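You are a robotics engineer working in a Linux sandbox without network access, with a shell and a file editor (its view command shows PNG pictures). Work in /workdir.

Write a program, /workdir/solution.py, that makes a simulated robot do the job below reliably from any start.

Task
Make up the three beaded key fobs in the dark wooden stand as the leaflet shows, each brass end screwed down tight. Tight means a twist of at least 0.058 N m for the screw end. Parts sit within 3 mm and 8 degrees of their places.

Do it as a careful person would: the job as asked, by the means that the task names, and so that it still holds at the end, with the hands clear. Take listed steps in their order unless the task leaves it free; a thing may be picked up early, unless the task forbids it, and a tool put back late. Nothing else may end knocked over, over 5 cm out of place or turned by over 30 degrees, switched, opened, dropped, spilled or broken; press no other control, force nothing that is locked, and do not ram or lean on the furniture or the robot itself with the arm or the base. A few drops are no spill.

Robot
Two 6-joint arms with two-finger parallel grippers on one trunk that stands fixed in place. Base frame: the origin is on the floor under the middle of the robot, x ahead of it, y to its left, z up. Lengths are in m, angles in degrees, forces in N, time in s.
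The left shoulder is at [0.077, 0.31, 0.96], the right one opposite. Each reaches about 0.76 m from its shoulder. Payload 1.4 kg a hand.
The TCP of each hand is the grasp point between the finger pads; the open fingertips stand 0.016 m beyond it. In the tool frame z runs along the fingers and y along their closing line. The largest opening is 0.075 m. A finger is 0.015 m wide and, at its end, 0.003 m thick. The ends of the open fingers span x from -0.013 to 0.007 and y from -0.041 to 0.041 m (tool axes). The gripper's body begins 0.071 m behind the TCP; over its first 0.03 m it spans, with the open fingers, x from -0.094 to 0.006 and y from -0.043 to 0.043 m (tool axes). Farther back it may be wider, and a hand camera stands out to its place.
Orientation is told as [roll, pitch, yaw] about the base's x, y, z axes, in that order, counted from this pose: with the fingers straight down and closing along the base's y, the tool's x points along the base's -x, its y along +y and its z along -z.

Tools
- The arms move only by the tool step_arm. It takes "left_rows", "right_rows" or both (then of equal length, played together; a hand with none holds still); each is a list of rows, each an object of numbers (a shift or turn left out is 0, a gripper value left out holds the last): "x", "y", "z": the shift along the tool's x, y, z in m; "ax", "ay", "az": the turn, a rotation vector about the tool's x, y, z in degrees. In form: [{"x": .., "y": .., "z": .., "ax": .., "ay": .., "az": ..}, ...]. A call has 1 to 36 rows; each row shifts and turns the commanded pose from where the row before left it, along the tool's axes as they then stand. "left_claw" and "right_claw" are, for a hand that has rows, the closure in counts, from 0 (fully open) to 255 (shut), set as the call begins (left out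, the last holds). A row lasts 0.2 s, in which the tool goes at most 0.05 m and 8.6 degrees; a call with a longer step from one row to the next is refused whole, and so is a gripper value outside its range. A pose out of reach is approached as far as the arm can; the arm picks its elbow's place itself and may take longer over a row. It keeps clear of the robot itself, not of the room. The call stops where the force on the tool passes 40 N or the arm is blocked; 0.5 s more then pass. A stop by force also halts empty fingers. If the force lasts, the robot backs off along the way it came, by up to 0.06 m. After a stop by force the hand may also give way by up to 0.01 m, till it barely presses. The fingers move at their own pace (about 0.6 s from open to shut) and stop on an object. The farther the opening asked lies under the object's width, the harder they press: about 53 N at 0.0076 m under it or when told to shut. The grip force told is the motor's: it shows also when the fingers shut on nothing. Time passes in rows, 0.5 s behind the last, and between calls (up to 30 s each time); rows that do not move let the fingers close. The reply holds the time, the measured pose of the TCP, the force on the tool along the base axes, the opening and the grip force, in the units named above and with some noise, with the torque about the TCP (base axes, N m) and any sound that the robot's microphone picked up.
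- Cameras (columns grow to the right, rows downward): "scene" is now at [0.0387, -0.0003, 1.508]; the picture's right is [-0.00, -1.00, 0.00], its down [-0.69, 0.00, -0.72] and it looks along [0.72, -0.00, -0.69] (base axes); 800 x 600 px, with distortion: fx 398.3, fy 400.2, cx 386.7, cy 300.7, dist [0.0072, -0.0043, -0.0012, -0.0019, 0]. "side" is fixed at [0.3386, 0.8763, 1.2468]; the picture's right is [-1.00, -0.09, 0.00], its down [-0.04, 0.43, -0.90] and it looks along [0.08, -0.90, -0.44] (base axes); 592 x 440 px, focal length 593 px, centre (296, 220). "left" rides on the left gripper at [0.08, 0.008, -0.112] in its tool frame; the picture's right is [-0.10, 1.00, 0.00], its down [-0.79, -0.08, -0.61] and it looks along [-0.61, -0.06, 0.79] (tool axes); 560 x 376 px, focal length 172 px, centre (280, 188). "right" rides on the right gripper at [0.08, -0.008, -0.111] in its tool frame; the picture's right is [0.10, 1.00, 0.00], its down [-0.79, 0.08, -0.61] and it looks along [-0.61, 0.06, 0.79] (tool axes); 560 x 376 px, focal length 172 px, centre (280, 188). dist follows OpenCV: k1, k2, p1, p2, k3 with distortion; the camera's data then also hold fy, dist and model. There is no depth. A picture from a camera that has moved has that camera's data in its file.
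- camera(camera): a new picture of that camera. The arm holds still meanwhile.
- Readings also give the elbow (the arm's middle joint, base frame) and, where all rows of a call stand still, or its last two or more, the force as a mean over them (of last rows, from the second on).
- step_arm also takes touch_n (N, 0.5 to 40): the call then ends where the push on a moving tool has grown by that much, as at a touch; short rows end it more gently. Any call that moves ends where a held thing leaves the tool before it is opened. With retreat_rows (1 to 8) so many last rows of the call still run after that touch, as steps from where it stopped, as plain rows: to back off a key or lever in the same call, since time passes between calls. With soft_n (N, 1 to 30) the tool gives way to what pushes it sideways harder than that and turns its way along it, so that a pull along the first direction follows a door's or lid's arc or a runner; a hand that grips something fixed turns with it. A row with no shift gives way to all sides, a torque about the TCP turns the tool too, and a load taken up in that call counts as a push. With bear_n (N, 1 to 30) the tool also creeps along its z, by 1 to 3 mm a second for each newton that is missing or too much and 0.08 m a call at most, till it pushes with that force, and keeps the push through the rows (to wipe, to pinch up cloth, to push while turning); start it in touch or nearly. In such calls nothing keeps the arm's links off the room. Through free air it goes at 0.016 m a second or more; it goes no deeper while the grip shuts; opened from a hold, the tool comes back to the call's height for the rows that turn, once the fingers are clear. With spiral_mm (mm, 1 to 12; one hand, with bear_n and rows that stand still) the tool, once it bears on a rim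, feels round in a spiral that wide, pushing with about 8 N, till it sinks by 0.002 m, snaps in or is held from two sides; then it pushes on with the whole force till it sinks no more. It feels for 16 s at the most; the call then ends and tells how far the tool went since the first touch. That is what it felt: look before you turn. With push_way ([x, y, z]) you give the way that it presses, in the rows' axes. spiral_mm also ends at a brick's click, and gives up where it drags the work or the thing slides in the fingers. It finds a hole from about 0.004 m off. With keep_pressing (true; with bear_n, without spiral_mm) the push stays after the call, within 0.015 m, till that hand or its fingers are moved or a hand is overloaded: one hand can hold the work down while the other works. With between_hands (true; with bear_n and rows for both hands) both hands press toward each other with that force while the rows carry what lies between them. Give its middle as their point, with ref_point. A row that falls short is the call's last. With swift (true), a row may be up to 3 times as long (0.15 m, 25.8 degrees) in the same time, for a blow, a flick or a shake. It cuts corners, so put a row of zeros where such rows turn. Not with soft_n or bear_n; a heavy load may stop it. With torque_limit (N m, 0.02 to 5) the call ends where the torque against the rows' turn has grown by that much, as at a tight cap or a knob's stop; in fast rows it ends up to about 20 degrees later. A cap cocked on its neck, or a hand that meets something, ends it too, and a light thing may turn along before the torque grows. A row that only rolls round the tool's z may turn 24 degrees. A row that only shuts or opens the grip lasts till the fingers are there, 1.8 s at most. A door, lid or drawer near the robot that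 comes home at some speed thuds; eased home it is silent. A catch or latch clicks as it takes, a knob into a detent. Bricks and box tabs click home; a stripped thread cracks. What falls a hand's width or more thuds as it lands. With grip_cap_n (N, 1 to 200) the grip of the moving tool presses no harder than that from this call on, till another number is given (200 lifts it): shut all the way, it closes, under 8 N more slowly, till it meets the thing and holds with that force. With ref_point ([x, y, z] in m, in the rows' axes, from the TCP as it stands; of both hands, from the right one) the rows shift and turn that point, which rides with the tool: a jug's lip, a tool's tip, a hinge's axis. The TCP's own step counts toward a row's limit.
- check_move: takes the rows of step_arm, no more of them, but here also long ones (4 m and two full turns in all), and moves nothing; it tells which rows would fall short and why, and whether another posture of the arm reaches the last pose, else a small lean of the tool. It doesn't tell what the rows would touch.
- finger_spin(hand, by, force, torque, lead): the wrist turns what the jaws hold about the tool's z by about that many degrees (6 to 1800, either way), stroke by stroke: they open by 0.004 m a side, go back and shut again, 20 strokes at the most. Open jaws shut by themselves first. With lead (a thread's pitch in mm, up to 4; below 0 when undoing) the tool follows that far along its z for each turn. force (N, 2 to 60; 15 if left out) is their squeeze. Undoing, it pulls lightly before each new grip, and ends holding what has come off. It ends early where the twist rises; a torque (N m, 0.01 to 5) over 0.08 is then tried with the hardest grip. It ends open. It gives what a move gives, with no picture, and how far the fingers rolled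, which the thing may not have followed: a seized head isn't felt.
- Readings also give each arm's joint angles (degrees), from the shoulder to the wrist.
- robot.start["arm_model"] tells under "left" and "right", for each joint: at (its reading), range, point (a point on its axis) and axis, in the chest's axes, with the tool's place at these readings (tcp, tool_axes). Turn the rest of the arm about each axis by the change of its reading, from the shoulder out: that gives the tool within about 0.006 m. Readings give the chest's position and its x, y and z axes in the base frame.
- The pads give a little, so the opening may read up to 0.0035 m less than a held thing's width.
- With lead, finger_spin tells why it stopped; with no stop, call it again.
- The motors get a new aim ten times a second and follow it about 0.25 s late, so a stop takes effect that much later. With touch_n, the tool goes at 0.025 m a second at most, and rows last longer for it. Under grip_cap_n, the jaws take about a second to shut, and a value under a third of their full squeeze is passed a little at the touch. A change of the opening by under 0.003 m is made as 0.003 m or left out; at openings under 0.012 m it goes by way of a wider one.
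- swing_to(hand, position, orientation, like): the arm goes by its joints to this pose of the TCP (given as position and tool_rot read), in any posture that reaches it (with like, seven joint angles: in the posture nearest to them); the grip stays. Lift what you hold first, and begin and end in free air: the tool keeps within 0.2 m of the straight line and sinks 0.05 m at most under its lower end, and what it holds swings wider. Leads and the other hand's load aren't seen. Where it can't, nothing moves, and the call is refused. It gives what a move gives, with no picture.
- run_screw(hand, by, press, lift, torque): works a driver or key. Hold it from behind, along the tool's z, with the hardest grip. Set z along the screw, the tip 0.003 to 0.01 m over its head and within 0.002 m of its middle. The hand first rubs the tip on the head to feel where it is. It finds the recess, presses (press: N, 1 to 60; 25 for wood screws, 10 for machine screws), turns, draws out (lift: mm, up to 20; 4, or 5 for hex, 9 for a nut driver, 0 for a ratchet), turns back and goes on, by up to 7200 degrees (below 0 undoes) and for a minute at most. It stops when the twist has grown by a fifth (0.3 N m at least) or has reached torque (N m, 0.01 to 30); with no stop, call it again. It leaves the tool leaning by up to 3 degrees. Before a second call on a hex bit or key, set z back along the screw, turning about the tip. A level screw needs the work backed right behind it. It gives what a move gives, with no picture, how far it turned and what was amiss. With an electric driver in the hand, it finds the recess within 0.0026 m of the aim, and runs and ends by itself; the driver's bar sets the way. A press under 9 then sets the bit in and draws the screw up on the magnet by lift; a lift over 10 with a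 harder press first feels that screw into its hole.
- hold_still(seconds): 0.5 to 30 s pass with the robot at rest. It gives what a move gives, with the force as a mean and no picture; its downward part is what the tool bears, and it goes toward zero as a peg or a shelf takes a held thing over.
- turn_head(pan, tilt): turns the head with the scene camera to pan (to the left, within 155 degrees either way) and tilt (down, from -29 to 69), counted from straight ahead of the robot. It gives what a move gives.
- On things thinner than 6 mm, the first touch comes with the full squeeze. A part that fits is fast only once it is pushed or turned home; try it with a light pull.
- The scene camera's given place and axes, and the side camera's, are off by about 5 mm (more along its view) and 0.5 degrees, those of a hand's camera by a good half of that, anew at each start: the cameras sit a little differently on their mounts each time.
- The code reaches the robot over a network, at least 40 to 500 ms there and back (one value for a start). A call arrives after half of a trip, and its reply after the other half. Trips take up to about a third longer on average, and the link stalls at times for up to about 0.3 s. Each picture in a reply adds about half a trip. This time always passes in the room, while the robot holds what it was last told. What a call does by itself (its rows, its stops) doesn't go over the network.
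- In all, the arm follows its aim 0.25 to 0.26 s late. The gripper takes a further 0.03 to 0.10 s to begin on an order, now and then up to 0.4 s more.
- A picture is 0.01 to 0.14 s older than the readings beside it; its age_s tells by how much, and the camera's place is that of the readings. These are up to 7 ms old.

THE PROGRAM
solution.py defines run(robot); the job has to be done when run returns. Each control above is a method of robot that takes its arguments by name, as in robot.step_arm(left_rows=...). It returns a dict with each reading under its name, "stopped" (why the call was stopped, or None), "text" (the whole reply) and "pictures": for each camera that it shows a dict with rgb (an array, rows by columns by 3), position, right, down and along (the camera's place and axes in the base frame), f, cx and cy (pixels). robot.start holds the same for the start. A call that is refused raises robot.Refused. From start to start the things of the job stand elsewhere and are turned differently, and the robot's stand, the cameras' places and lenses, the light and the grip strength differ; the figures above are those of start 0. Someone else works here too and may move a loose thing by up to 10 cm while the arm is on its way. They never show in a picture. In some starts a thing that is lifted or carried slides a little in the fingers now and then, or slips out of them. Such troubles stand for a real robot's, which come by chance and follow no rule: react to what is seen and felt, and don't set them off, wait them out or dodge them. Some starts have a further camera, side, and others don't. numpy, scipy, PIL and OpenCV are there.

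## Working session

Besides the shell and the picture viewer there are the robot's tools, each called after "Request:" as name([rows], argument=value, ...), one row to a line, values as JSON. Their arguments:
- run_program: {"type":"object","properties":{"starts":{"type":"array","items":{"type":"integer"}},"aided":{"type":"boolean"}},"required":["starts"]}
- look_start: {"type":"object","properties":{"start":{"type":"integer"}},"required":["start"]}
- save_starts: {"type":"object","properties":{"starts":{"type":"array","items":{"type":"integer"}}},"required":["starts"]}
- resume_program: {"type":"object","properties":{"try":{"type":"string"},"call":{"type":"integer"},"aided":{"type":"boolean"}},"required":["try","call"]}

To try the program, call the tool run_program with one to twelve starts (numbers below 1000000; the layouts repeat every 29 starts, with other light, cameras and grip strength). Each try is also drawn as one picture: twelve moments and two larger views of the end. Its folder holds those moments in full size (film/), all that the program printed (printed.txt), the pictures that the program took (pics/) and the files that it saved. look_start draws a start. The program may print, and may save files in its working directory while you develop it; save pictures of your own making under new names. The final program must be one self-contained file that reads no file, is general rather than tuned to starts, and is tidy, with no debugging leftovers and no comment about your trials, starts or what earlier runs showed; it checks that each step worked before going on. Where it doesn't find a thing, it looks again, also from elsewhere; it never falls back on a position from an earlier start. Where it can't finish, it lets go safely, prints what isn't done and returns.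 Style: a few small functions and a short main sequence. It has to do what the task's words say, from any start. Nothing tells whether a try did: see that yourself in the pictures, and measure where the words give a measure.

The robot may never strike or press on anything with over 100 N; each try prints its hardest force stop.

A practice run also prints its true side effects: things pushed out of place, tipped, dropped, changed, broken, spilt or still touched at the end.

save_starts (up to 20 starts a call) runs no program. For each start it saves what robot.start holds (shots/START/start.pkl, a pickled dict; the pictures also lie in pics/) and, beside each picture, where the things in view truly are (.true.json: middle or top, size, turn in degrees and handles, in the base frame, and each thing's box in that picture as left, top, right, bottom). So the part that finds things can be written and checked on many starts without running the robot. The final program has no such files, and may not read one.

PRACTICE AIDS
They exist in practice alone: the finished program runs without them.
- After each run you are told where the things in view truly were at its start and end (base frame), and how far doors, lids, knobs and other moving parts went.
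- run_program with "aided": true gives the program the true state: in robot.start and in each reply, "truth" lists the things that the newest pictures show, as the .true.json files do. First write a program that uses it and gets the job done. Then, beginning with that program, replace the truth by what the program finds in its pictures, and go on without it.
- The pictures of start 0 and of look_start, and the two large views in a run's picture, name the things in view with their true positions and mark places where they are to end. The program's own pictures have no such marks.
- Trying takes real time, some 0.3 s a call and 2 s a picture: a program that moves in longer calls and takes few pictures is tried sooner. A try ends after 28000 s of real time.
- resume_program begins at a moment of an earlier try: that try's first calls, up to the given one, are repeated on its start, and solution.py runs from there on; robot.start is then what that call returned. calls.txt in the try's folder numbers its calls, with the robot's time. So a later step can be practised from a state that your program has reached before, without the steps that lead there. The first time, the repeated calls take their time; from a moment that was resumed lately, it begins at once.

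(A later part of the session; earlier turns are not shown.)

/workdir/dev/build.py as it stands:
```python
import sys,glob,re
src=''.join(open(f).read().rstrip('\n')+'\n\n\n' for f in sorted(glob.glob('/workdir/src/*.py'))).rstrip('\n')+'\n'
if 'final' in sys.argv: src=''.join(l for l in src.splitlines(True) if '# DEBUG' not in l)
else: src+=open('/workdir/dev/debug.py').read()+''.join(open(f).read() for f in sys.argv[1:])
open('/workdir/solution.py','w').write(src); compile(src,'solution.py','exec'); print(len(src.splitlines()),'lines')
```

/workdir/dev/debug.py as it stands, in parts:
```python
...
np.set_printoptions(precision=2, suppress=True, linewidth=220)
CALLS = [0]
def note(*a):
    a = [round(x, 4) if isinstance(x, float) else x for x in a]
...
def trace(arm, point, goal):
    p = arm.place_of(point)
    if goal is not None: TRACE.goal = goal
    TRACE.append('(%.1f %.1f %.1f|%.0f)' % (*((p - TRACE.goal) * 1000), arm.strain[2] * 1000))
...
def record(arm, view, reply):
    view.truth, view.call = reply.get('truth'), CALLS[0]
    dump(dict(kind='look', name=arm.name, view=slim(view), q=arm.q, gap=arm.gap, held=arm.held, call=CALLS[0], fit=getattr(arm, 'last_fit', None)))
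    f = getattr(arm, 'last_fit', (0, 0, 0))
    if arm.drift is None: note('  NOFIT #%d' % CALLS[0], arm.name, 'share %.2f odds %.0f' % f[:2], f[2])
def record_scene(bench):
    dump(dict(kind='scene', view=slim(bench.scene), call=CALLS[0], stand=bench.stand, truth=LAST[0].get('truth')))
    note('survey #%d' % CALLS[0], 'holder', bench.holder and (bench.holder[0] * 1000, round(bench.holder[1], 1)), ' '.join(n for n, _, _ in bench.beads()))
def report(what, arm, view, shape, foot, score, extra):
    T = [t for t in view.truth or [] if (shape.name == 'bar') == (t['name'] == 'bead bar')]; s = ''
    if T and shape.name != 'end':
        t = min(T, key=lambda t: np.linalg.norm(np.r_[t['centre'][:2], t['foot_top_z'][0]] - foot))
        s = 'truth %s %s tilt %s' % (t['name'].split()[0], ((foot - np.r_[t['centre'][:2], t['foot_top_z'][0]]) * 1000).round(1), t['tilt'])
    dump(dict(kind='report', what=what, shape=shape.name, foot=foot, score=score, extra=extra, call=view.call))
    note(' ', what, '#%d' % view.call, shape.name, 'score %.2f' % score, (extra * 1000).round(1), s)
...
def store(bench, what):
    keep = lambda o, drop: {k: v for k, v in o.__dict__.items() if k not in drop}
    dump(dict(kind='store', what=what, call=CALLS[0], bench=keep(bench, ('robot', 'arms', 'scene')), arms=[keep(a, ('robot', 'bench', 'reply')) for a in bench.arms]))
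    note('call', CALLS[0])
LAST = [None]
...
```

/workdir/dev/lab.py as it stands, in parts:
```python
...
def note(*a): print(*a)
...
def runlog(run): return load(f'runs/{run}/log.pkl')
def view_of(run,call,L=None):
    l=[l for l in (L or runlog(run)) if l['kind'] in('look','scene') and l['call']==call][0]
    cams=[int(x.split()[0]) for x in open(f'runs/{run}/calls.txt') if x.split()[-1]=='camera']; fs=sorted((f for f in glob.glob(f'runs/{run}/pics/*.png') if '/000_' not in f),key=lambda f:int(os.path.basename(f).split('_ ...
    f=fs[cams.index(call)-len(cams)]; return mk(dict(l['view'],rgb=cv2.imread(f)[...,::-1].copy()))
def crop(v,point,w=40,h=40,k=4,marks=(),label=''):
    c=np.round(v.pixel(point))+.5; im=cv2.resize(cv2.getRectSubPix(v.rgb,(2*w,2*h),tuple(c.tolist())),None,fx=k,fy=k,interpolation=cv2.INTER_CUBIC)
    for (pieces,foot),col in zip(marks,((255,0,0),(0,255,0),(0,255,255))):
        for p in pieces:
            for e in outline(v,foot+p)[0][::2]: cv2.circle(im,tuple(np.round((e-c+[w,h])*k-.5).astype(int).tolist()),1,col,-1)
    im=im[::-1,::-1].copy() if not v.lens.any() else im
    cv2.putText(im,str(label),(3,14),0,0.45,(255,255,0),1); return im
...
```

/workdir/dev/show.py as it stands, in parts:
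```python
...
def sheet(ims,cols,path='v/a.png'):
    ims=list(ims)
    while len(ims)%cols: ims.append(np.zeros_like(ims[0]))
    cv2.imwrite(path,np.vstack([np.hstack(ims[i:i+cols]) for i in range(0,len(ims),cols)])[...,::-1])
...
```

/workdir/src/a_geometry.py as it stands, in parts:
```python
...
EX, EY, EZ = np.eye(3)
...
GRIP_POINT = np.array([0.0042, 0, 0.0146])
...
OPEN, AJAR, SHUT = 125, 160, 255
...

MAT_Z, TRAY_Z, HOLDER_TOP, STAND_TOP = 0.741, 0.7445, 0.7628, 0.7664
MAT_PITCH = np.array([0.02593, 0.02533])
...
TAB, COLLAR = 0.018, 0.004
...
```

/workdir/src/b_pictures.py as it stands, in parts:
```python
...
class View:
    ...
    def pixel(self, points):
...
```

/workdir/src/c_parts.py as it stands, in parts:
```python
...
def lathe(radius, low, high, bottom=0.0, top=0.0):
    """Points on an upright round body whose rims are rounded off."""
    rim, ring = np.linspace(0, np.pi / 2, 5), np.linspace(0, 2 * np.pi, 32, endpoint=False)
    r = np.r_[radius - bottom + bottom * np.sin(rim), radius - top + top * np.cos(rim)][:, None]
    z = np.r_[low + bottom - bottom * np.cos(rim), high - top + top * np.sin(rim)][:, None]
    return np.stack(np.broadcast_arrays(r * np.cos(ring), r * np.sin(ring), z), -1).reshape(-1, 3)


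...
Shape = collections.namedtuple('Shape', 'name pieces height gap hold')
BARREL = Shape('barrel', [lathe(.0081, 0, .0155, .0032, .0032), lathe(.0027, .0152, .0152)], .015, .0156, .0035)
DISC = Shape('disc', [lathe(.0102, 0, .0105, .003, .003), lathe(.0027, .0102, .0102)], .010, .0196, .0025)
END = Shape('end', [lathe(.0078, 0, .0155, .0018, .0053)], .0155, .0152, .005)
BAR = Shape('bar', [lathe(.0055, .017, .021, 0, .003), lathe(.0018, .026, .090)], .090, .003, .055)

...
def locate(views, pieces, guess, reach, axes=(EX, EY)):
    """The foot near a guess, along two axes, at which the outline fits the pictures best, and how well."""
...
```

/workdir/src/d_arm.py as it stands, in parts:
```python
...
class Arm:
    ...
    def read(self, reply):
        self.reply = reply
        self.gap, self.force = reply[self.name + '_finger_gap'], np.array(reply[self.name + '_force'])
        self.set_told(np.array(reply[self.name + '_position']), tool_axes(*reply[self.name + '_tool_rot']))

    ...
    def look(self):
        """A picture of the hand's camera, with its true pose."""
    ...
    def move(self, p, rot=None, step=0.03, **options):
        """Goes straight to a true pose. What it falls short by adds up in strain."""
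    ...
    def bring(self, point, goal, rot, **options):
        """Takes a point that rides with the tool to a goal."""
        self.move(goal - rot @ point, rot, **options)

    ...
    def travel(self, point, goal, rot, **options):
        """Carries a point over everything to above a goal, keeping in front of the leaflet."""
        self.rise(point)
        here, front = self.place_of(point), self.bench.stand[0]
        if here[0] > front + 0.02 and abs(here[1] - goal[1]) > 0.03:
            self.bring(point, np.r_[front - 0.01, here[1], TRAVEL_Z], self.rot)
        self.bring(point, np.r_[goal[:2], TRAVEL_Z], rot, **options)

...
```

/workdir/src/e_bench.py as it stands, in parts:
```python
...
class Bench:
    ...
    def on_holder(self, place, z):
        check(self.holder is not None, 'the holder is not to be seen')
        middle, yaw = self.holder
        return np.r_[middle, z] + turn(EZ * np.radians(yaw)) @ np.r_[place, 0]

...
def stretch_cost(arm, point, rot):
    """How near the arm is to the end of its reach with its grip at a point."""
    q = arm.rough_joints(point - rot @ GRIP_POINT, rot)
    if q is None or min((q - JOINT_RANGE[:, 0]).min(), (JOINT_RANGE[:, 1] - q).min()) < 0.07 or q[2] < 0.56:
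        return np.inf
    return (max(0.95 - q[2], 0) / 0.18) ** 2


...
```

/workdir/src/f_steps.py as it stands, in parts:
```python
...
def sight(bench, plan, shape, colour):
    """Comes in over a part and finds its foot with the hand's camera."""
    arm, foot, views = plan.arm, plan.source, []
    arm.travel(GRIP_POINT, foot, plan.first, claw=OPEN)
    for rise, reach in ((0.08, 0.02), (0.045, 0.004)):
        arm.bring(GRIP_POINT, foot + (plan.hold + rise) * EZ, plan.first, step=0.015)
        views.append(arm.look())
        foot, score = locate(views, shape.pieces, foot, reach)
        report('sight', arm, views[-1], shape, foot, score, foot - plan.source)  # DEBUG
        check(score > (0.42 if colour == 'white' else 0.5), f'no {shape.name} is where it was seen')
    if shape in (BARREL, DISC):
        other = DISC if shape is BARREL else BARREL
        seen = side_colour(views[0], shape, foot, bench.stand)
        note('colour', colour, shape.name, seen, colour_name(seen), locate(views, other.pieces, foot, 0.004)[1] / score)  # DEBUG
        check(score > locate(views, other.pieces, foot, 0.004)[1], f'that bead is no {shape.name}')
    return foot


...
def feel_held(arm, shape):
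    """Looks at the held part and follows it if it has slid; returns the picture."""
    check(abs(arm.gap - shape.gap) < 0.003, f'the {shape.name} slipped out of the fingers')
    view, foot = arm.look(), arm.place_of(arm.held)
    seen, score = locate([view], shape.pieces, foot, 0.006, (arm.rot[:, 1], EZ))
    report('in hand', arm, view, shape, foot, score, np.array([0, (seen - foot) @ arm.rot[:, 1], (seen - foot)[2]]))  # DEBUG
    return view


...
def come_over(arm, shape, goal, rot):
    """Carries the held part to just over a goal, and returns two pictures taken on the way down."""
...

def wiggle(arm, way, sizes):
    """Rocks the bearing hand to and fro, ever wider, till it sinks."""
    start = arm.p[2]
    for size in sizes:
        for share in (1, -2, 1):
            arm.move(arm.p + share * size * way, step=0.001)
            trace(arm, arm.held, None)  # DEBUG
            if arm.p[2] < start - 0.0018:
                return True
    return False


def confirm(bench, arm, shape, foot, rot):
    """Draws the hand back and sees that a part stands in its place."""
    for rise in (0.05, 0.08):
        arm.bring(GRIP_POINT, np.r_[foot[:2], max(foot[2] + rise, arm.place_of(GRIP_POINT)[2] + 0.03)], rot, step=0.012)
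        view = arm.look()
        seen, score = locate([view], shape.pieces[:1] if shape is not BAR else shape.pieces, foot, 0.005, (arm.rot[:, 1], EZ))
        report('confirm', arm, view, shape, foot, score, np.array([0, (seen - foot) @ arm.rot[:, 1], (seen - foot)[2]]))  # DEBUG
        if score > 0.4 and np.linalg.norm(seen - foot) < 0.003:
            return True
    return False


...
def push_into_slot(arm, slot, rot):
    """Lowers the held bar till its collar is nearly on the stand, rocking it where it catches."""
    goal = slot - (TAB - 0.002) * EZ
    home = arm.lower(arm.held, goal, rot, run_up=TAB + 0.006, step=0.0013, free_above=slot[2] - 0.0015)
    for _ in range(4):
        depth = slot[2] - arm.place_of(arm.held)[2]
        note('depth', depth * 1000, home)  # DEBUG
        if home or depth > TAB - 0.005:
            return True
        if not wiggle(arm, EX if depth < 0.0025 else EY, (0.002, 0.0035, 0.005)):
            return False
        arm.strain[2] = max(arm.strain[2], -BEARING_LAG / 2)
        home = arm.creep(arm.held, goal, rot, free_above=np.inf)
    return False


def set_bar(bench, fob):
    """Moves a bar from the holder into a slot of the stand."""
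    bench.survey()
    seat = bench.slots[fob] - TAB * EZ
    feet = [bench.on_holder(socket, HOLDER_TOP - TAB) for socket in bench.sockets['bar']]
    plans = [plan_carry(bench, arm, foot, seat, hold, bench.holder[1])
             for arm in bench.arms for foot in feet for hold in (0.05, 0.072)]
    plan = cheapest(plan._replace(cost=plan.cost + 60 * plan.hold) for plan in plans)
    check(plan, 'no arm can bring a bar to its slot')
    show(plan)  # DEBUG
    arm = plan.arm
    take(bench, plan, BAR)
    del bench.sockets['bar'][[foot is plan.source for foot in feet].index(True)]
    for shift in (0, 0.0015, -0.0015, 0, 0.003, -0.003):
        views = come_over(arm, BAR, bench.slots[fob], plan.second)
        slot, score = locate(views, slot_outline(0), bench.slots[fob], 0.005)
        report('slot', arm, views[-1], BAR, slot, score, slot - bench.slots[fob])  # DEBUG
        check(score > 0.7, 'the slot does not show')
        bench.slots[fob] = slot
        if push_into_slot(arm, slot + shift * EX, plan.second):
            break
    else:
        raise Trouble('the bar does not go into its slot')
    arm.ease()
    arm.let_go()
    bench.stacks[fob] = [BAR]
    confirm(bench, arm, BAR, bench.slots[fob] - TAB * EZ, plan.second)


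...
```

View /workdir/v/a.png

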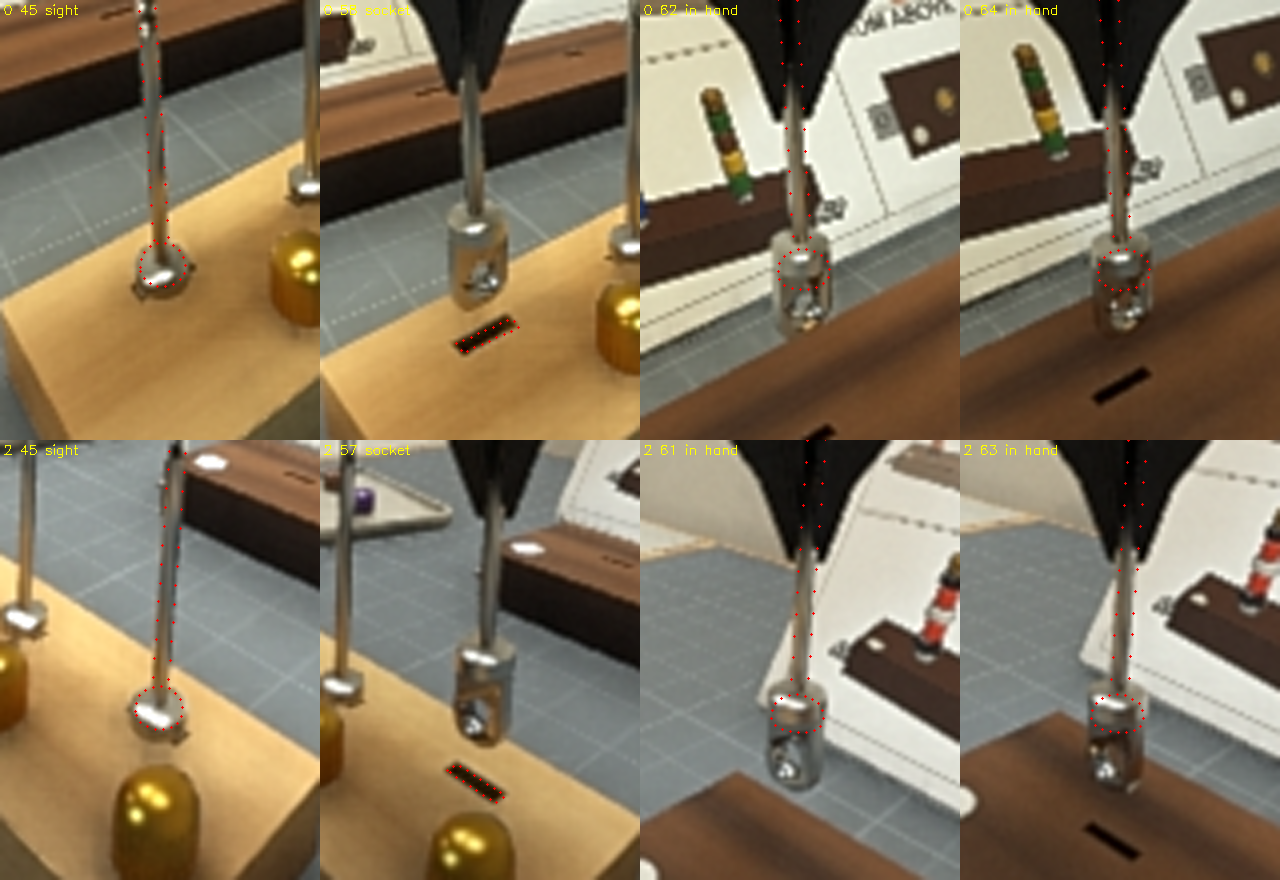

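```bash
cd /workdir; python3 - <<'E'
p='src/f_steps.py'; s=open(p).read()
s=s.replace('''    arm.travel(GRIP_POINT, foot, plan.first, claw=OPEN)
    for rise, reach in ((0.08, 0.02), (0.045, 0.004)):
        arm.bring(GRIP_POINT, foot + (plan.hold + rise) * EZ, plan.first, step=0.015)
        views.append(arm.look())
''','''    aside = min((way * 0.06 * plan.first[:, 1] for way in (1, -1)), key=lambda shift: stretch_cost(
        arm, foot + shift + 0.1 * EZ, plan.first) + 10 * max(foot[0] + shift[0] - bench.stand[0], 0) + abs(foot[1] + shift[1]))
    aside = aside if shape is BAR else np.zeros(3)
    arm.travel(GRIP_POINT, foot + aside, plan.first, claw=OPEN)
    for offset, reach in ((aside + 0.08 * EZ, 0.02), (0.055 * EZ if shape is BAR else 0.04 * EZ, 0.007)):
        arm.bring(GRIP_POINT, foot + offset + plan.hold * EZ, plan.first, step=0.015)
        views.append(arm.look())
''')
a=s.index('def wiggle('); b=s.index('def confirm(')
s=s[:a]+'''def sweep(arm, way, reach):
    """Slides the bearing hand to either side of where it is, till it sinks."""
    start = arm.p
    for goal in (0.5 * reach, -0.5 * reach, reach, -reach):
        push = np.sign(goal) * way
        while (arm.p - start) @ push < abs(goal) and arm.strain @ push < 0.012:
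            arm.move(arm.p + 0.0018 * push, step=0.001)
            trace(arm, arm.held, None)  # DEBUG
            if arm.p[2] < start[2] - 0.0018:
                arm.move(arm.p - arm.strain * [0.8, 0.8, 0])
                return True
    return False


'''+s[b:]
s=s.replace("if not wiggle(arm, EX if depth < 0.0025 else EY, (0.002, 0.0035, 0.005)):","if not (sweep(arm, EX, 0.004) if depth < 0.0025 else sweep(arm, EY, 0.0015)):")
s=s.replace("for shift in (0, 0.0015, -0.0015, 0, 0.003, -0.003):\n        views = come_over(arm, BAR","for shift in (0, 0, 0.003, -0.003):\n        views = come_over(arm, BAR")
s=s.replace("seen, score = locate([view], shape.pieces, foot, 0.006, (arm.rot[:, 1], EZ))","seen, score = locate([view], BAR_HEAD if shape is BAR else shape.pieces, foot, 0.006, (arm.rot[:, 1], EZ))")
open(p,'w').write(s)
p='src/c_parts.py'; s=open(p).read()
s=s.replace("BAR = Shape('bar', [lathe(.0055, .017, .021, 0, .003), lathe(.0018, .026, .090)], .090, .003, .055)","""BAR = Shape('bar', [lathe(.0063, .018, .0215, 0, .001), lathe(.0018, .026, .090)], .090, .003, .055)
BAR_HEAD = [np.vstack([BAR.pieces[0], lathe(.007, 0, .018, .006) * [0.2, 1, 1]]), lathe(.0018, .026, .046)]""")
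open(p,'w').write(s)
p='src/a_geometry.py'; s=open(p).read()
s=s.replace("0.7445, 0.7628, 0.7664","0.7445, 0.7615, 0.7664")
open(p,'w').write(s)
p='src/f_steps.py'; s=open(p).read()
s=s.replace("bench.on_holder(socket, HOLDER_TOP - TAB)","bench.on_holder(socket, TRAY_Z)")
open(p,'w').write(s)
p='dev/debug.py'; s=open(p).read()
s=s.replace("""    view.truth, view.call = reply.get('truth'), CALLS[0]
""","""    view.truth, view.call = reply.get('truth'), CALLS[0]
    if arm.drift is not None and len(arm.sights) > 3 and len(OFFS) < 40 and arm.gap > 0.03:
        for t in view.truth or []:
            g = np.r_[t['centre'][:2], TRAY_Z]; u = view.pixel(g)
            if t['name'].split()[0] not in ('bead', 'white') and t['foot_top_z'][0] < 0.746 and t['foot_top_z'][0] > 0.743 and np.linalg.norm(g - view.at) < 0.27 and 30 < u[0] < 530 and 20 < u[1] < 150:
                f, q = locate([view], (DISC if 'disc' in t['name'] else BARREL).pieces, g, 0.016)
                if q > 0.65: OFFS.append(f - g); OFFSET[:] = np.median(OFFS, 0)
""").replace("CALLS = [0]\n","CALLS, OFFS, OFFSET = [0], [], np.zeros(3)\n")
s=s.replace("((foot - np.r_[t['centre'][:2], t['foot_top_z'][0]]) * 1000).round(1), t['tilt'])","((foot - OFFSET - np.r_[t['centre'][:2], t['foot_top_z'][0] + 0.0004]) * 1000).round(1), t['tilt'])")
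s=s.replace("note('call', CALLS[0])","note('call', CALLS[0], 'offset', OFFSET * 1000, len(OFFS))").replace("call=CALLS[0], bench=keep","call=CALLS[0], offset=OFFSET.copy(), bench=keep")
s+='''_print = print
'''
open(p,'w').write(s)
E
python3 dev/build.py
cat > v/a.py <<'E'
exec(open('dev/lab.py').read())
ims=[]
for run in ('018_start0','018_start2','018_start3','018_start13'):
    L=runlog(run); out=[]
    for r in [l for l in L if l['kind']=='report' and l['what']=='in hand'][:6]:
        v=view_of(run,r['call'],L); f,q=locate([v],BAR_HEAD,r['foot'],0.007,(v.tool[1][:,1],EZ)); d=f-r['foot']; out.append('(%.1f %.1f %.2f)'%(d@v.tool[1][:,1]*1000,d[2]*1000,q))
        if len(out)<3: ims.append(crop(v,f+0.02*EZ,25,40,4,[(BAR_HEAD,f)]))
    print(*out)
sheet(ims,8)
E
export OMP_NUM_THREADS=1; python3 v/a.py
```

```text
1173 lines
(0.6 4.3 0.70) (0.8 3.3 0.68) (0.6 4.4 0.71) (0.7 3.0 0.68) (0.2 4.7 0.73) (0.7 3.1 0.69)
(0.2 -3.2 0.67) (0.3 2.2 0.72) (0.3 1.6 0.70) (0.3 1.7 0.74) (0.4 1.0 0.69) (0.2 2.0 0.74)
(-0.3 3.7 0.71) (0.1 1.6 0.68) (-0.4 3.6 0.75) (-0.1 2.3 0.70) (-0.3 2.3 0.74) (0.0 4.0 0.70)
(0.2 0.7 0.66) (-0.1 -4.0 0.65) (0.1 0.3 0.65) (-0.2 -3.7 0.66) (0.0 0.6 0.66) (-0.1 -3.5 0.65)
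```

View /workdir/v/a.png

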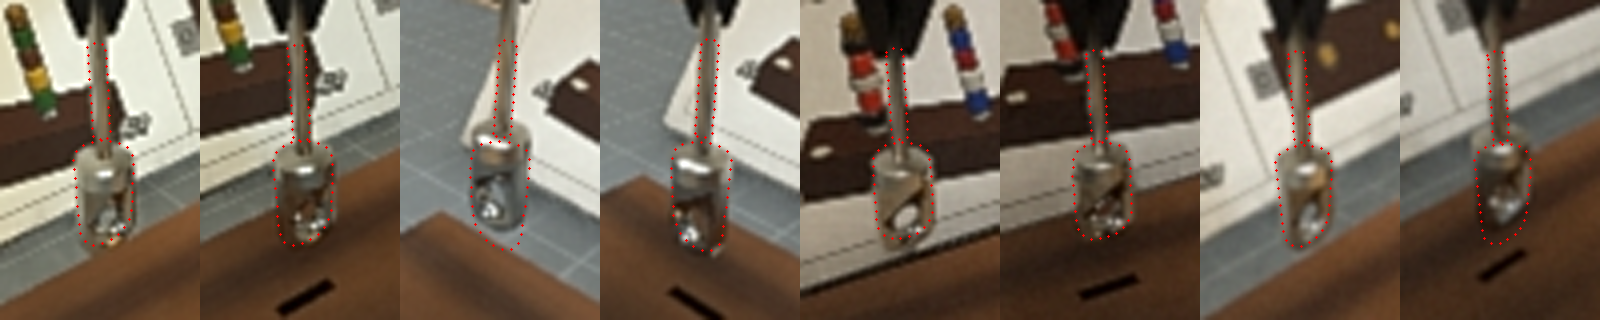

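Request:
run_program(starts=[0,2,3,13], aided=true)

```text
start 0: the program ran to its end; ended at 265 s after 238 calls; force stops 0; side effects: fob bar is still touched; picture: runs/019_start0/film.png
truly, at the start (base frame, m): bead bar middle [0.472, 0.06, 0.789], turned -85.0 degrees; bead bar middle [0.476, 0.01, 0.789], turned -85.0 degrees; bead bar middle [0.481, -0.04, 0.789], turned -85.0 degrees; black disc bead middle [0.558, 0.319, 0.749], turned 65.0 degrees; orange barrel bead middle [0.449, -0.261, 0.751], turned 111.0 degrees; white disc bead middle [0.514, -0.285, 0.749], turned 111.0 degrees; orange barrel bead middle [0.469, -0.307, 0.751], turned 111.0 degrees; black disc bead middle [0.513, 0.336, 0.749], turned 65.0 degrees; blue barrel bead middle [0.494, -0.246, 0.751], turned 111.0 degrees; white barrel bead middle [0.536, 0.272, 0.751], turned 65.0 degrees; red barrel bead middle [0.494, 0.294, 0.751], turned 65.0 degrees; blue barrel bead middle [0.586, -0.204, 0.751], turned 111.0 degrees; green barrel bead middle [0.445, 0.312, 0.751], turned 65.0 degrees; yellow barrel bead middle [0.601, -0.254, 0.751], turned 111.0 degrees; brown barrel bead middle [0.605, 0.299, 0.751], turned 65.0 degrees; green barrel bead middle [0.537, -0.225, 0.751], turned 111.0 degrees
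truly, at the end (base frame, m): bead bar middle [0.211, 0.404, 0.931], turned -66.0 degrees; bead bar middle [0.476, 0.01, 0.789], turned -84.0 degrees; bead bar middle [0.481, -0.039, 0.789], turned -84.0 degrees; black disc bead middle [0.558, 0.319, 0.749], turned 65.0 degrees; orange barrel bead middle [0.449, -0.261, 0.751], turned 111.0 degrees; white disc bead middle [0.514, -0.285, 0.749], turned 111.0 degrees; orange barrel bead middle [0.469, -0.307, 0.751], turned 111.0 degrees; black disc bead middle [0.513, 0.336, 0.749], turned 65.0 degrees; blue barrel bead middle [0.494, -0.246, 0.751], turned 111.0 degrees; white barrel bead middle [0.536, 0.272, 0.751], turned 65.0 degrees; red barrel bead middle [0.494, 0.294, 0.751], turned 65.0 degrees; blue barrel bead middle [0.586, -0.204, 0.751], turned 111.0 degrees; green barrel bead middle [0.445, 0.312, 0.751], turned 65.0 degrees; yellow barrel bead middle [0.601, -0.254, 0.751], turned 111.0 degrees; brown barrel bead middle [0.605, 0.299, 0.751], turned 65.0 degrees; green barrel bead middle [0.537, -0.225, 0.751], turned 111.0 degrees
bar 1: the bar does not go into its slot
The fobs are not finished: the bar does not go into its slot

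start 2: the program ran to its end; ended at 319 s after 288 calls; force stops 0; side effects: fob bar is still touched; picture: runs/019_start2/film.png
truly, at the start (base frame, m): bead bar middle [0.455, 0.033, 0.789], turned -89.0 degrees; bead bar middle [0.456, -0.017, 0.789], turned -89.0 degrees; bead bar middle [0.458, -0.067, 0.789], turned -89.0 degrees; black disc bead middle [0.568, 0.224, 0.749], turned 77.0 degrees; orange barrel bead middle [0.465, -0.265, 0.751], turned 77.0 degrees; white disc bead middle [0.505, -0.322, 0.749], turned 77.0 degrees; orange barrel bead middle [0.455, -0.314, 0.751], turned 77.0 degrees; black disc bead middle [0.521, 0.231, 0.749], turned 77.0 degrees; blue barrel bead middle [0.51, -0.278, 0.751], turned 77.0 degrees; white barrel bead middle [0.556, 0.174, 0.751], turned 77.0 degrees; red barrel bead middle [0.511, 0.186, 0.751], turned 77.0 degrees; blue barrel bead middle [0.61, -0.296, 0.751], turned 77.0 degrees; green barrel bead middle [0.459, 0.194, 0.751], turned 77.0 degrees; yellow barrel bead middle [0.594, -0.345, 0.751], turned 77.0 degrees; brown barrel bead middle [0.618, 0.215, 0.751], turned 77.0 degrees; green barrel bead middle [0.558, -0.285, 0.751], turned 77.0 degrees
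truly, at the end (base frame, m): bead bar middle [0.455, 0.032, 0.789], turned -89.0 degrees; bead bar middle [0.456, -0.018, 0.789], turned -89.0 degrees; bead bar middle [0.219, -0.42, 0.933], turned -122.0 degrees; black disc bead middle [0.568, 0.224, 0.749], turned 77.0 degrees; orange barrel bead middle [0.465, -0.265, 0.751], turned 77.0 degrees; white disc bead middle [0.505, -0.322, 0.749], turned 77.0 degrees; orange barrel bead middle [0.455, -0.314, 0.751], turned 77.0 degrees; black disc bead middle [0.521, 0.231, 0.749], turned 77.0 degrees; blue barrel bead middle [0.51, -0.278, 0.751], turned 77.0 degrees; white barrel bead middle [0.556, 0.174, 0.751], turned 77.0 degrees; red barrel bead middle [0.511, 0.186, 0.751], turned 77.0 degrees; blue barrel bead middle [0.61, -0.296, 0.751], turned 77.0 degrees; green barrel bead middle [0.459, 0.194, 0.751], turned 77.0 degrees; yellow barrel bead middle [0.594, -0.345, 0.751], turned 77.0 degrees; brown barrel bead middle [0.618, 0.215, 0.751], turned 77.0 degrees; green barrel bead middle [0.558, -0.285, 0.751], turned 77.0 degrees
bar 1: the bar does not go into its slot
The fobs are not finished: the bar does not go into its slot

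start 3: the program crashed; ended at 240 s after 217 calls; force stops 0; side effects: none; picture: runs/019_start3/film.png
truly, at the start (base frame, m): bead bar middle [0.502, 0.095, 0.789], turned -93.0 degrees; bead bar middle [0.5, 0.045, 0.789], turned -93.0 degrees; bead bar middle [0.498, -0.005, 0.789], turned -93.0 degrees; black disc bead middle [0.552, 0.315, 0.749], turned 78.0 degrees; orange barrel bead middle [0.442, -0.23, 0.751], turned 73.0 degrees; white disc bead middle [0.478, -0.288, 0.749], turned 73.0 degrees; orange barrel bead middle [0.429, -0.278, 0.751], turned 73.0 degrees; black disc bead middle [0.505, 0.322, 0.749], turned 78.0 degrees; blue barrel bead middle [0.486, -0.246, 0.751], turned 73.0 degrees; white barrel bead middle [0.541, 0.265, 0.751], turned 78.0 degrees; red barrel bead middle [0.496, 0.276, 0.751], turned 78.0 degrees; blue barrel bead middle [0.585, -0.269, 0.751], turned 73.0 degrees; green barrel bead middle [0.444, 0.283, 0.751], turned 78.0 degrees; yellow barrel bead middle [0.566, -0.317, 0.751], turned 73.0 degrees; brown barrel bead middle [0.603, 0.307, 0.751], turned 78.0 degrees; green barrel bead middle [0.533, -0.255, 0.751], turned 73.0 degrees
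truly, at the end (base frame, m): bead bar middle [0.6, 0.085, 0.793], turned -90.0 degrees; bead bar middle [0.499, 0.046, 0.789], turned -92.0 degrees; bead bar middle [0.497, -0.004, 0.789], turned -92.0 degrees; black disc bead middle [0.552, 0.315, 0.749], turned 78.0 degrees; orange barrel bead middle [0.442, -0.23, 0.751], turned 73.0 degrees; white disc bead middle [0.478, -0.288, 0.749], turned 73.0 degrees; orange barrel bead middle [0.429, -0.278, 0.751], turned 73.0 degrees; black disc bead middle [0.505, 0.322, 0.749], turned 78.0 degrees; blue barrel bead middle [0.486, -0.246, 0.751], turned 73.0 degrees; white barrel bead middle [0.541, 0.265, 0.751], turned 78.0 degrees; red barrel bead middle [0.496, 0.276, 0.751], turned 78.0 degrees; blue barrel bead middle [0.585, -0.269, 0.751], turned 73.0 degrees; green barrel bead middle [0.444, 0.283, 0.751], turned 78.0 degrees; yellow barrel bead middle [0.566, -0.317, 0.751], turned 73.0 degrees; brown barrel bead middle [0.603, 0.307, 0.751], turned 78.0 degrees; green barrel bead middle [0.533, -0.255, 0.751], turned 73.0 degrees
Traceback (most recent call last):
  File "solution.py", line 1172, in run
    def run(robot): _run(Counted(robot))
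                    ~~~~^^^^^^^^^^^^^^^^
  File "solution.py", line 1105, in run
    attempt(bench, f'bar {fob + 1}', set_bar, fob)
    ~~~~~~~^^^^^^^^^^^^^^^^^^^^^^^^^^^^^^^^^^^^^^^
  File "solution.py", line 1087, in attempt
    store(bench, what)  # DEBUG
    ~~~~~^^^^^^^^^^^^^
  File "solution.py", line 1162, in store
    dump(dict(kind='store', what=what, call=CALLS[0], offset=OFFSET.copy(), bench=keep(bench, ('robot', 'arms', 'scene')), arms=[keep(a, ('robot', 'bench', 'reply')) for a in bench.arms]))
    ~~~~^^^^^^^^^^^^^^^^^^^^^^^^^^^^^^^^^^^^^^^^^^^^^^^^^^^^^^^^^^^^^^^^^^^^^^^^^^^^^^^^^^^^^^^^^^^^^^^^^^^^^^^^^^^^^^^^^^^^^^^^^^^^^^^^^^^^^^^^^^^^^^^^^^^^^^^^^^^^^^^^^^^^^^^^^^^^^^^^^^^^
  File "solution.py", line 1135, in dump
    with open('log.pkl', 'ab') as f: pickle.dump(d, f)
                                     ~~~~~~~~~~~^^^^^^
_pickle.PicklingError: Can't pickle <class '<run_path>.Blob'>: import of module '<run_path>' failed

start 13: the program crashed; ended at 252 s after 227 calls; force stops 0; side effects: none; picture: runs/019_start13/film.png
truly, at the start (base frame, m): bead bar middle [0.451, 0.128, 0.789], turned -61.0 degrees; bead bar middle [0.475, 0.085, 0.789], turned -61.0 degrees; bead bar middle [0.499, 0.041, 0.789], turned -61.0 degrees; black disc bead middle [0.535, 0.3, 0.749], turned 90.0 degrees; orange barrel bead middle [0.556, -0.249, 0.751], turned 82.0 degrees; white disc bead middle [0.601, -0.301, 0.749], turned 82.0 degrees; orange barrel bead middle [0.551, -0.299, 0.751], turned 82.0 degrees; black disc bead middle [0.488, 0.297, 0.749], turned 90.0 degrees; blue barrel bead middle [0.603, -0.258, 0.751], turned 82.0 degrees; white barrel bead middle [0.535, 0.249, 0.751], turned 90.0 degrees; red barrel bead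 middle [0.488, 0.25, 0.751], turned 90.0 degrees; blue barrel bead middle [0.703, -0.266, 0.751], turned 82.0 degrees; green barrel bead middle [0.436, 0.247, 0.751], turned 90.0 degrees; yellow barrel bead middle [0.692, -0.317, 0.751], turned 82.0 degrees; brown barrel bead middle [0.586, 0.302, 0.751], turned 90.0 degrees; green barrel bead middle [0.65, -0.26, 0.751], turned 82.0 degrees
truly, at the end (base frame, m): bead bar middle [0.6, 0.085, 0.793], turned -87.0 degrees; bead bar middle [0.474, 0.085, 0.789], turned -61.0 degrees; bead bar middle [0.498, 0.041, 0.789], turned -61.0 degrees; black disc bead middle [0.535, 0.3, 0.749], turned 90.0 degrees; orange barrel bead middle [0.556, -0.249, 0.751], turned 82.0 degrees; white disc bead middle [0.601, -0.301, 0.749], turned 82.0 degrees; orange barrel bead middle [0.551, -0.299, 0.751], turned 82.0 degrees; black disc bead middle [0.488, 0.297, 0.749], turned 90.0 degrees; blue barrel bead middle [0.603, -0.258, 0.751], turned 82.0 degrees; white barrel bead middle [0.535, 0.249, 0.751], turned 90.0 degrees; red barrel bead middle [0.488, 0.25, 0.751], turned 90.0 degrees; blue barrel bead middle [0.703, -0.266, 0.751], turned 82.0 degrees; green barrel bead middle [0.436, 0.247, 0.751], turned 90.0 degrees; yellow barrel bead middle [0.692, -0.317, 0.751], turned 82.0 degrees; brown barrel bead middle [0.586, 0.302, 0.751], turned 90.0 degrees; green barrel bead middle [0.65, -0.26, 0.751], turned 82.0 degrees
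Traceback (most recent call last):
  File "solution.py", line 1172, in run
    def run(robot): _run(Counted(robot))
                    ~~~~^^^^^^^^^^^^^^^^
  File "solution.py", line 1105, in run
    attempt(bench, f'bar {fob + 1}', set_bar, fob)
    ~~~~~~~^^^^^^^^^^^^^^^^^^^^^^^^^^^^^^^^^^^^^^^
  File "solution.py", line 1087, in attempt
    store(bench, what)  # DEBUG
    ~~~~~^^^^^^^^^^^^^
  File "solution.py", line 1162, in store
    dump(dict(kind='store', what=what, call=CALLS[0], offset=OFFSET.copy(), bench=keep(bench, ('robot', 'arms', 'scene')), arms=[keep(a, ('robot', 'bench', 'reply')) for a in bench.arms]))
    ~~~~^^^^^^^^^^^^^^^^^^^^^^^^^^^^^^^^^^^^^^^^^^^^^^^^^^^^^^^^^^^^^^^^^^^^^^^^^^^^^^^^^^^^^^^^^^^^^^^^^^^^^^^^^^^^^^^^^^^^^^^^^^^^^^^^^^^^^^^^^^^^^^^^^^^^^^^^^^^^^^^^^^^^^^^^^^^^^^^^^^^^
  File "solution.py", line 1135, in dump
    with open('log.pkl', 'ab') as f: pickle.dump(d, f)
                                     ~~~~~~~~~~~^^^^^^
_pickle.PicklingError: Can't pickle <class '<run_path>.Blob'>: import of module '<run_path>' failed
```

```bash
cd /workdir; for s in 0 3; do sed -n '5,$p' runs/019_start$s/notes.txt | grep -v "in hand" | cut -c1-640 | head -17; done; for s in 2 13; do grep -E "offset|sight|socket|in hand|slot|depth|confirm|plan" runs/019_start$s/notes.txt | head -12; done
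```

```text
fingers left [-0.36 -0.59 -0.09]
===== bar 1 t 28.9 53.0
call 38 offset [0.7 3.6 0. ] 5
survey #40 holder (array([469.93,  12.14]), 5.6) green orange yellow orange red blue black white white green black purple blue yellow brown
plan left cost 3.5 [473.99  62.79 744.5 ] headings -24 -30 tilt 37 hold 0.05 
  sight #43 bar score 0.69 [-0.3  0.3  0. ] truth bead [ 1.  -0.5  0.1] tilt 0
  sight #45 bar score 0.68 [-0.7  0.3  0. ] truth bead [ 0.6 -0.5  0.1] tilt 0
   trace (-1.1 0.7 14.2|1) (0.5 0.1 12.9|1) (-0.2 1.4 10.2|2) (-0.1 -0.0 8.6|2) (-0.3 -0.7 8.2|1) (-0.0 -0.0 5.9|1) (2.1 -1.2 5.7|0) (0.7 -0.4 4.3|-0) (-0.7 0.8 2.5|0) (-1.0 1.0 0.2|1)
held [35.07 -0.   54.57] aside -0.2568 gap 0.0027
  socket #60 bar score 0.89 [-0.9 -0.3 17. ] truth bead [  0.7  -2.8 -11.9] tilt 1
  slot #66 bar score 0.89 [1.  0.3 0. ] truth bead [  1.3   0.7 -12. ] tilt 0
   trace (-0.9 0.1 22.8|-0) (0.4 0.1 20.1|1) (0.4 0.2 18.7|1) (0.1 0.1 17.1|1) (0.9 -0.6 17.1|0) (1.6 -0.5 16.7|-1) (-0.0 -0.5 15.8|-1) (1.8 -1.4 16.2|-3) (1.5 -1.1 16.1|-4) (1.6 -1.1 15.9|-5) (0.8 -0.2 15.7|-6) (0.9 -0.5 16.0|-8) (0.6 -1.1 15.7|-9) (0.8 -0.9 16.3|-11) (0.8 -0.1 15.7|-11)
depth 0.2817 False
   trace (1.0 0.2 15.6|-11) (1.3 0.4 15.3|-11) (2.1 0.1 15.6|-11) (3.0 0.1 15.6|-11) (3.1 0.1 15.7|-11) (3.1 -0.1 16.0|-12) (3.1 -0.2 15.7|-11) (2.9 -0.8 15.6|-11) (2.7 -1.0 15.8|-11) (2.4 -0.7 16.1|-12) (1.2 -0.3 16.3|-12) (-0.1 0.5 15.7|-11) (-0.8 0.9 15.8|-11) (-0.7 1.0 15.6|-11) (-0.3 1.2 15.5|-11) (0.5 0.9 15.8|-11) (2.7 0.7 15.5|-11) (3.4 0.4 15.5|-11) (4.7 0.3 15.5|-11) (5.3 0.1 15.6|-11) (5.3 -0.1 16.3|-12) (5.1 -0.6 16.0|-12) (4.8 -0.9 15.9|-11) (4.7 -1.0 15.8|-11) (4.3 -0.9 16.1|-12) (3.8 -0.9 15.9|-11)
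  slot #114 bar score 0.89 [0.1 0.  0. ] truth bead [  1.4  -0.3 -11. ] tilt 0
   trace (1.8 -0.4 21.6|-1) (1.3 -0.2 20.6|-2) (-0.2 0.1 20.0|-2) (-0.1 -0.1 19.1|-3) (0.1 0.2 18.0|-3) (-0.7 -0.1 15.8|-2) (1.1 -0.7 16.6|-4) (1.0 -0.7 15.9|-5) (0.8 -1.1 15.7|-6) (1.1 -0.7 15.9|-7) (1.1 -0.3 15.4|-8) (1.3 -0.5 15.8|-10) (0.9 -0.3 15.5|-11) (1.0 -1.0 15.9|-12)
depth 0.106 False
===== bar 1 t 30.0 54.6
call 38 offset [7.7  3.25 0.  ] 6
survey #40 holder (array([498.89,  47.1 ]), -2.5) orange orange green yellow white blue red black green white black yellow blue purple brown
plan left cost 3.2 [510.1   96.65 744.5 ] headings -27 -24 tilt 37 hold 0.05 
  sight #43 bar score 0.67 [0.7 1.  0. ] truth bead [ 1.1 -0.6  0.1] tilt 0
  sight #45 bar score 0.65 [0.5 1.  0. ] truth bead [ 0.9 -0.6  0.1] tilt 0
   trace (-1.5 1.1 8.8|1) (1.0 0.3 8.9|-1) (0.8 -0.4 7.6|-1) (0.3 -0.7 6.0|-1) (0.4 -0.8 5.4|-2) (-0.8 -0.4 2.9|-1) (-0.5 1.2 -0.4|0)
held [34.28 -0.   54.93] aside -0.4435 gap 0.0027
  socket #57 bar score 0.89 [-1.5 -0.1 17. ] truth bead [  2.4  -2.7 -10.9] tilt 1
  slot #63 bar score 0.89 [0.2 0.9 0. ] truth bead [ -0.5   0.6 -12. ] tilt 0
   trace (1.5 0.9 23.5|-2) (0.1 2.1 20.3|-0) (-0.5 0.9 19.2|-1) (-1.0 -0.1 17.3|0) (0.7 -0.4 15.9|0) (0.9 0.2 15.8|-1) (0.8 -0.5 15.9|-2) (1.2 -0.1 16.4|-4) (1.8 -0.4 16.3|-5) (1.4 -0.8 16.0|-6) (1.4 -0.5 16.0|-8) (1.3 -0.6 15.9|-9) (1.6 -0.4 16.1|-10) (1.5 -0.4 15.3|-11) (1.4 -0.5 15.4|-12)
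depth 0.582 False
   trace (1.5 -0.7 15.5|-12) (1.6 -0.6 15.2|-12) (2.8 -0.7 15.6|-12) (3.0 -0.5 15.7|-12) (3.0 -0.6 15.8|-13) (2.7 -0.9 16.0|-13) (2.6 -1.0 16.1|-13) (2.2 -1.2 15.5|-12) (2.8 -0.8 15.4|-12) (2.8 -0.8 15.2|-12) (3.0 -0.8 15.5|-12) (3.7 -0.9 15.0|-12) (5.3 -1.2 15.5|-12) (5.8 -1.2 15.8|-13) (6.1 -1.0 15.9|-13) (5.5 -1.9 16.1|-13) (5.4 -2.0 16.1|-13) (5.4 -1.8 15.7|-12)
  slot #103 bar score 0.89 [-0.1 -0.2  0. ] truth bead [ -0.6   0.4 -13. ] tilt 0
   trace (0.1 0.1 21.6|-1) (0.0 0.5 17.4|2) (0.1 0.1 17.1|1) (-0.5 -2.2 17.1|-0) (0.1 -0.5 15.9|-1) (0.4 1.8 15.1|-1) (0.0 0.8 15.1|-2) (0.2 -0.3 14.0|-3) (-0.1 -0.1 13.0|-3) (-0.1 0.1 11.9|-3) (-0.1 0.1 11.8|-4) (0.1 0.1 11.5|-5) (-0.0 0.4 11.6|-7) (-0.1 0.2 11.6|-8) (0.0 0.2 11.7|-9) (-0.0 0.2 11.3|-10) (0.3 1.0 11.1|-11)
depth 4.91 False
   trace (0.1 0.8 11.5|-12) (0.2 1.0 11.4|-12) (0.5 1.1 11.4|-12) (0.5 1.3 11.3|-11) (0.8 1.4 11.7|-12) (0.5 1.2 11.1|-11) (0.4 0.9 11.2|-11) (0.5 -0.2 11.6|-12) (0.1 -0.0 11.3|-12) (0.6 0.6 11.6|-12) (0.6 0.9 11.4|-12) (0.7 1.0 11.3|-11) (0.6 1.3 11.4|-12) (0.8 1.5 11.2|-11) (0.6 1.7 11.0|-11) (0.8 1.7 11.1|-11) (0.8 1.1 11.2|-11) (0.5 0.7 11.3|-11) (0.6 0.1 11.8|-12) (0.4 -0.1 11.4|-12) (0.2 -0.5 11.4|-12) (0.1 -0.6 11.5|-12)
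call 0 offset [0. 0. 0.] 0
call 38 offset [-5.05 -4.2   0.  ] 6
plan right cost 4.4 [454.48 -70.17 744.5 ] headings 37 36 tilt 43 hold 0.05 
  sight #43 bar score 0.64 [ 1.  -0.6  0. ] truth bead [2.5 0.4 0.1] tilt 0
  sight #45 bar score 0.67 [-1.7 -1.4  0. ] truth bead [-0.2 -0.4  0.1] tilt 0
  socket #57 bar score 0.89 [-0.5 -0.1 17. ] truth bead [  2.3   1.5 -11.9] tilt 1
  in hand #61 bar score 0.68 [ 0.   0.1 -2.4] truth bead [-0.7 -1.   0.3] tilt 1
  in hand #63 bar score 0.72 [ 0.  -0.3  1.4] truth bead [-0.2 -0.3  0. ] tilt 0
  slot #63 bar score 0.89 [0.2 0.  0. ] truth bead [ -0.8  -0.8 -12. ] tilt 0
depth 0.6009 False
depth 11.5033 False
  in hand #126 bar score 0.72 [ 0.  -0.   1.3] truth bead [-0.2  0.1 -0. ] tilt 1
call 0 offset [0. 0. 0.] 0
call 38 offset [1.6 0.5 0. ] 3
plan left cost 4.4 [452.88 128.78 744.5 ] headings -7 -36 tilt 40 hold 0.05 
  sight #43 bar score 0.60 [0.9 0.2 0. ] truth bead [1.2 0.5 0.1] tilt 0
  sight #45 bar score 0.61 [0.9 0.3 0. ] truth bead [1.1 0.3 0.1] tilt 0
  socket #60 bar score 0.89 [-0.7  0.2 17. ] truth bead [  2.4  -0.5 -14.9] tilt 0
  in hand #64 bar score 0.64 [0.  0.3 1.3] truth bead [-0.2  0.3 -0.1] tilt 0
  in hand #66 bar score 0.65 [0.  0.2 1.4] truth bead [-0.3  0.1  0.1] tilt 0
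  slot #66 bar score 0.88 [ 1.1 -0.4  0. ] truth bead [  1.4  -0.2 -13. ] tilt 0
depth 4.0912 False
  in hand #105 bar score 0.65 [0.  0.1 1. ] truth bead [-0.4  0.4  0.4] tilt 0
  in hand #107 bar score 0.64 [ 0.  -0.1  1.4] truth bead [-0.5 -0.1  0.3] tilt 0
```

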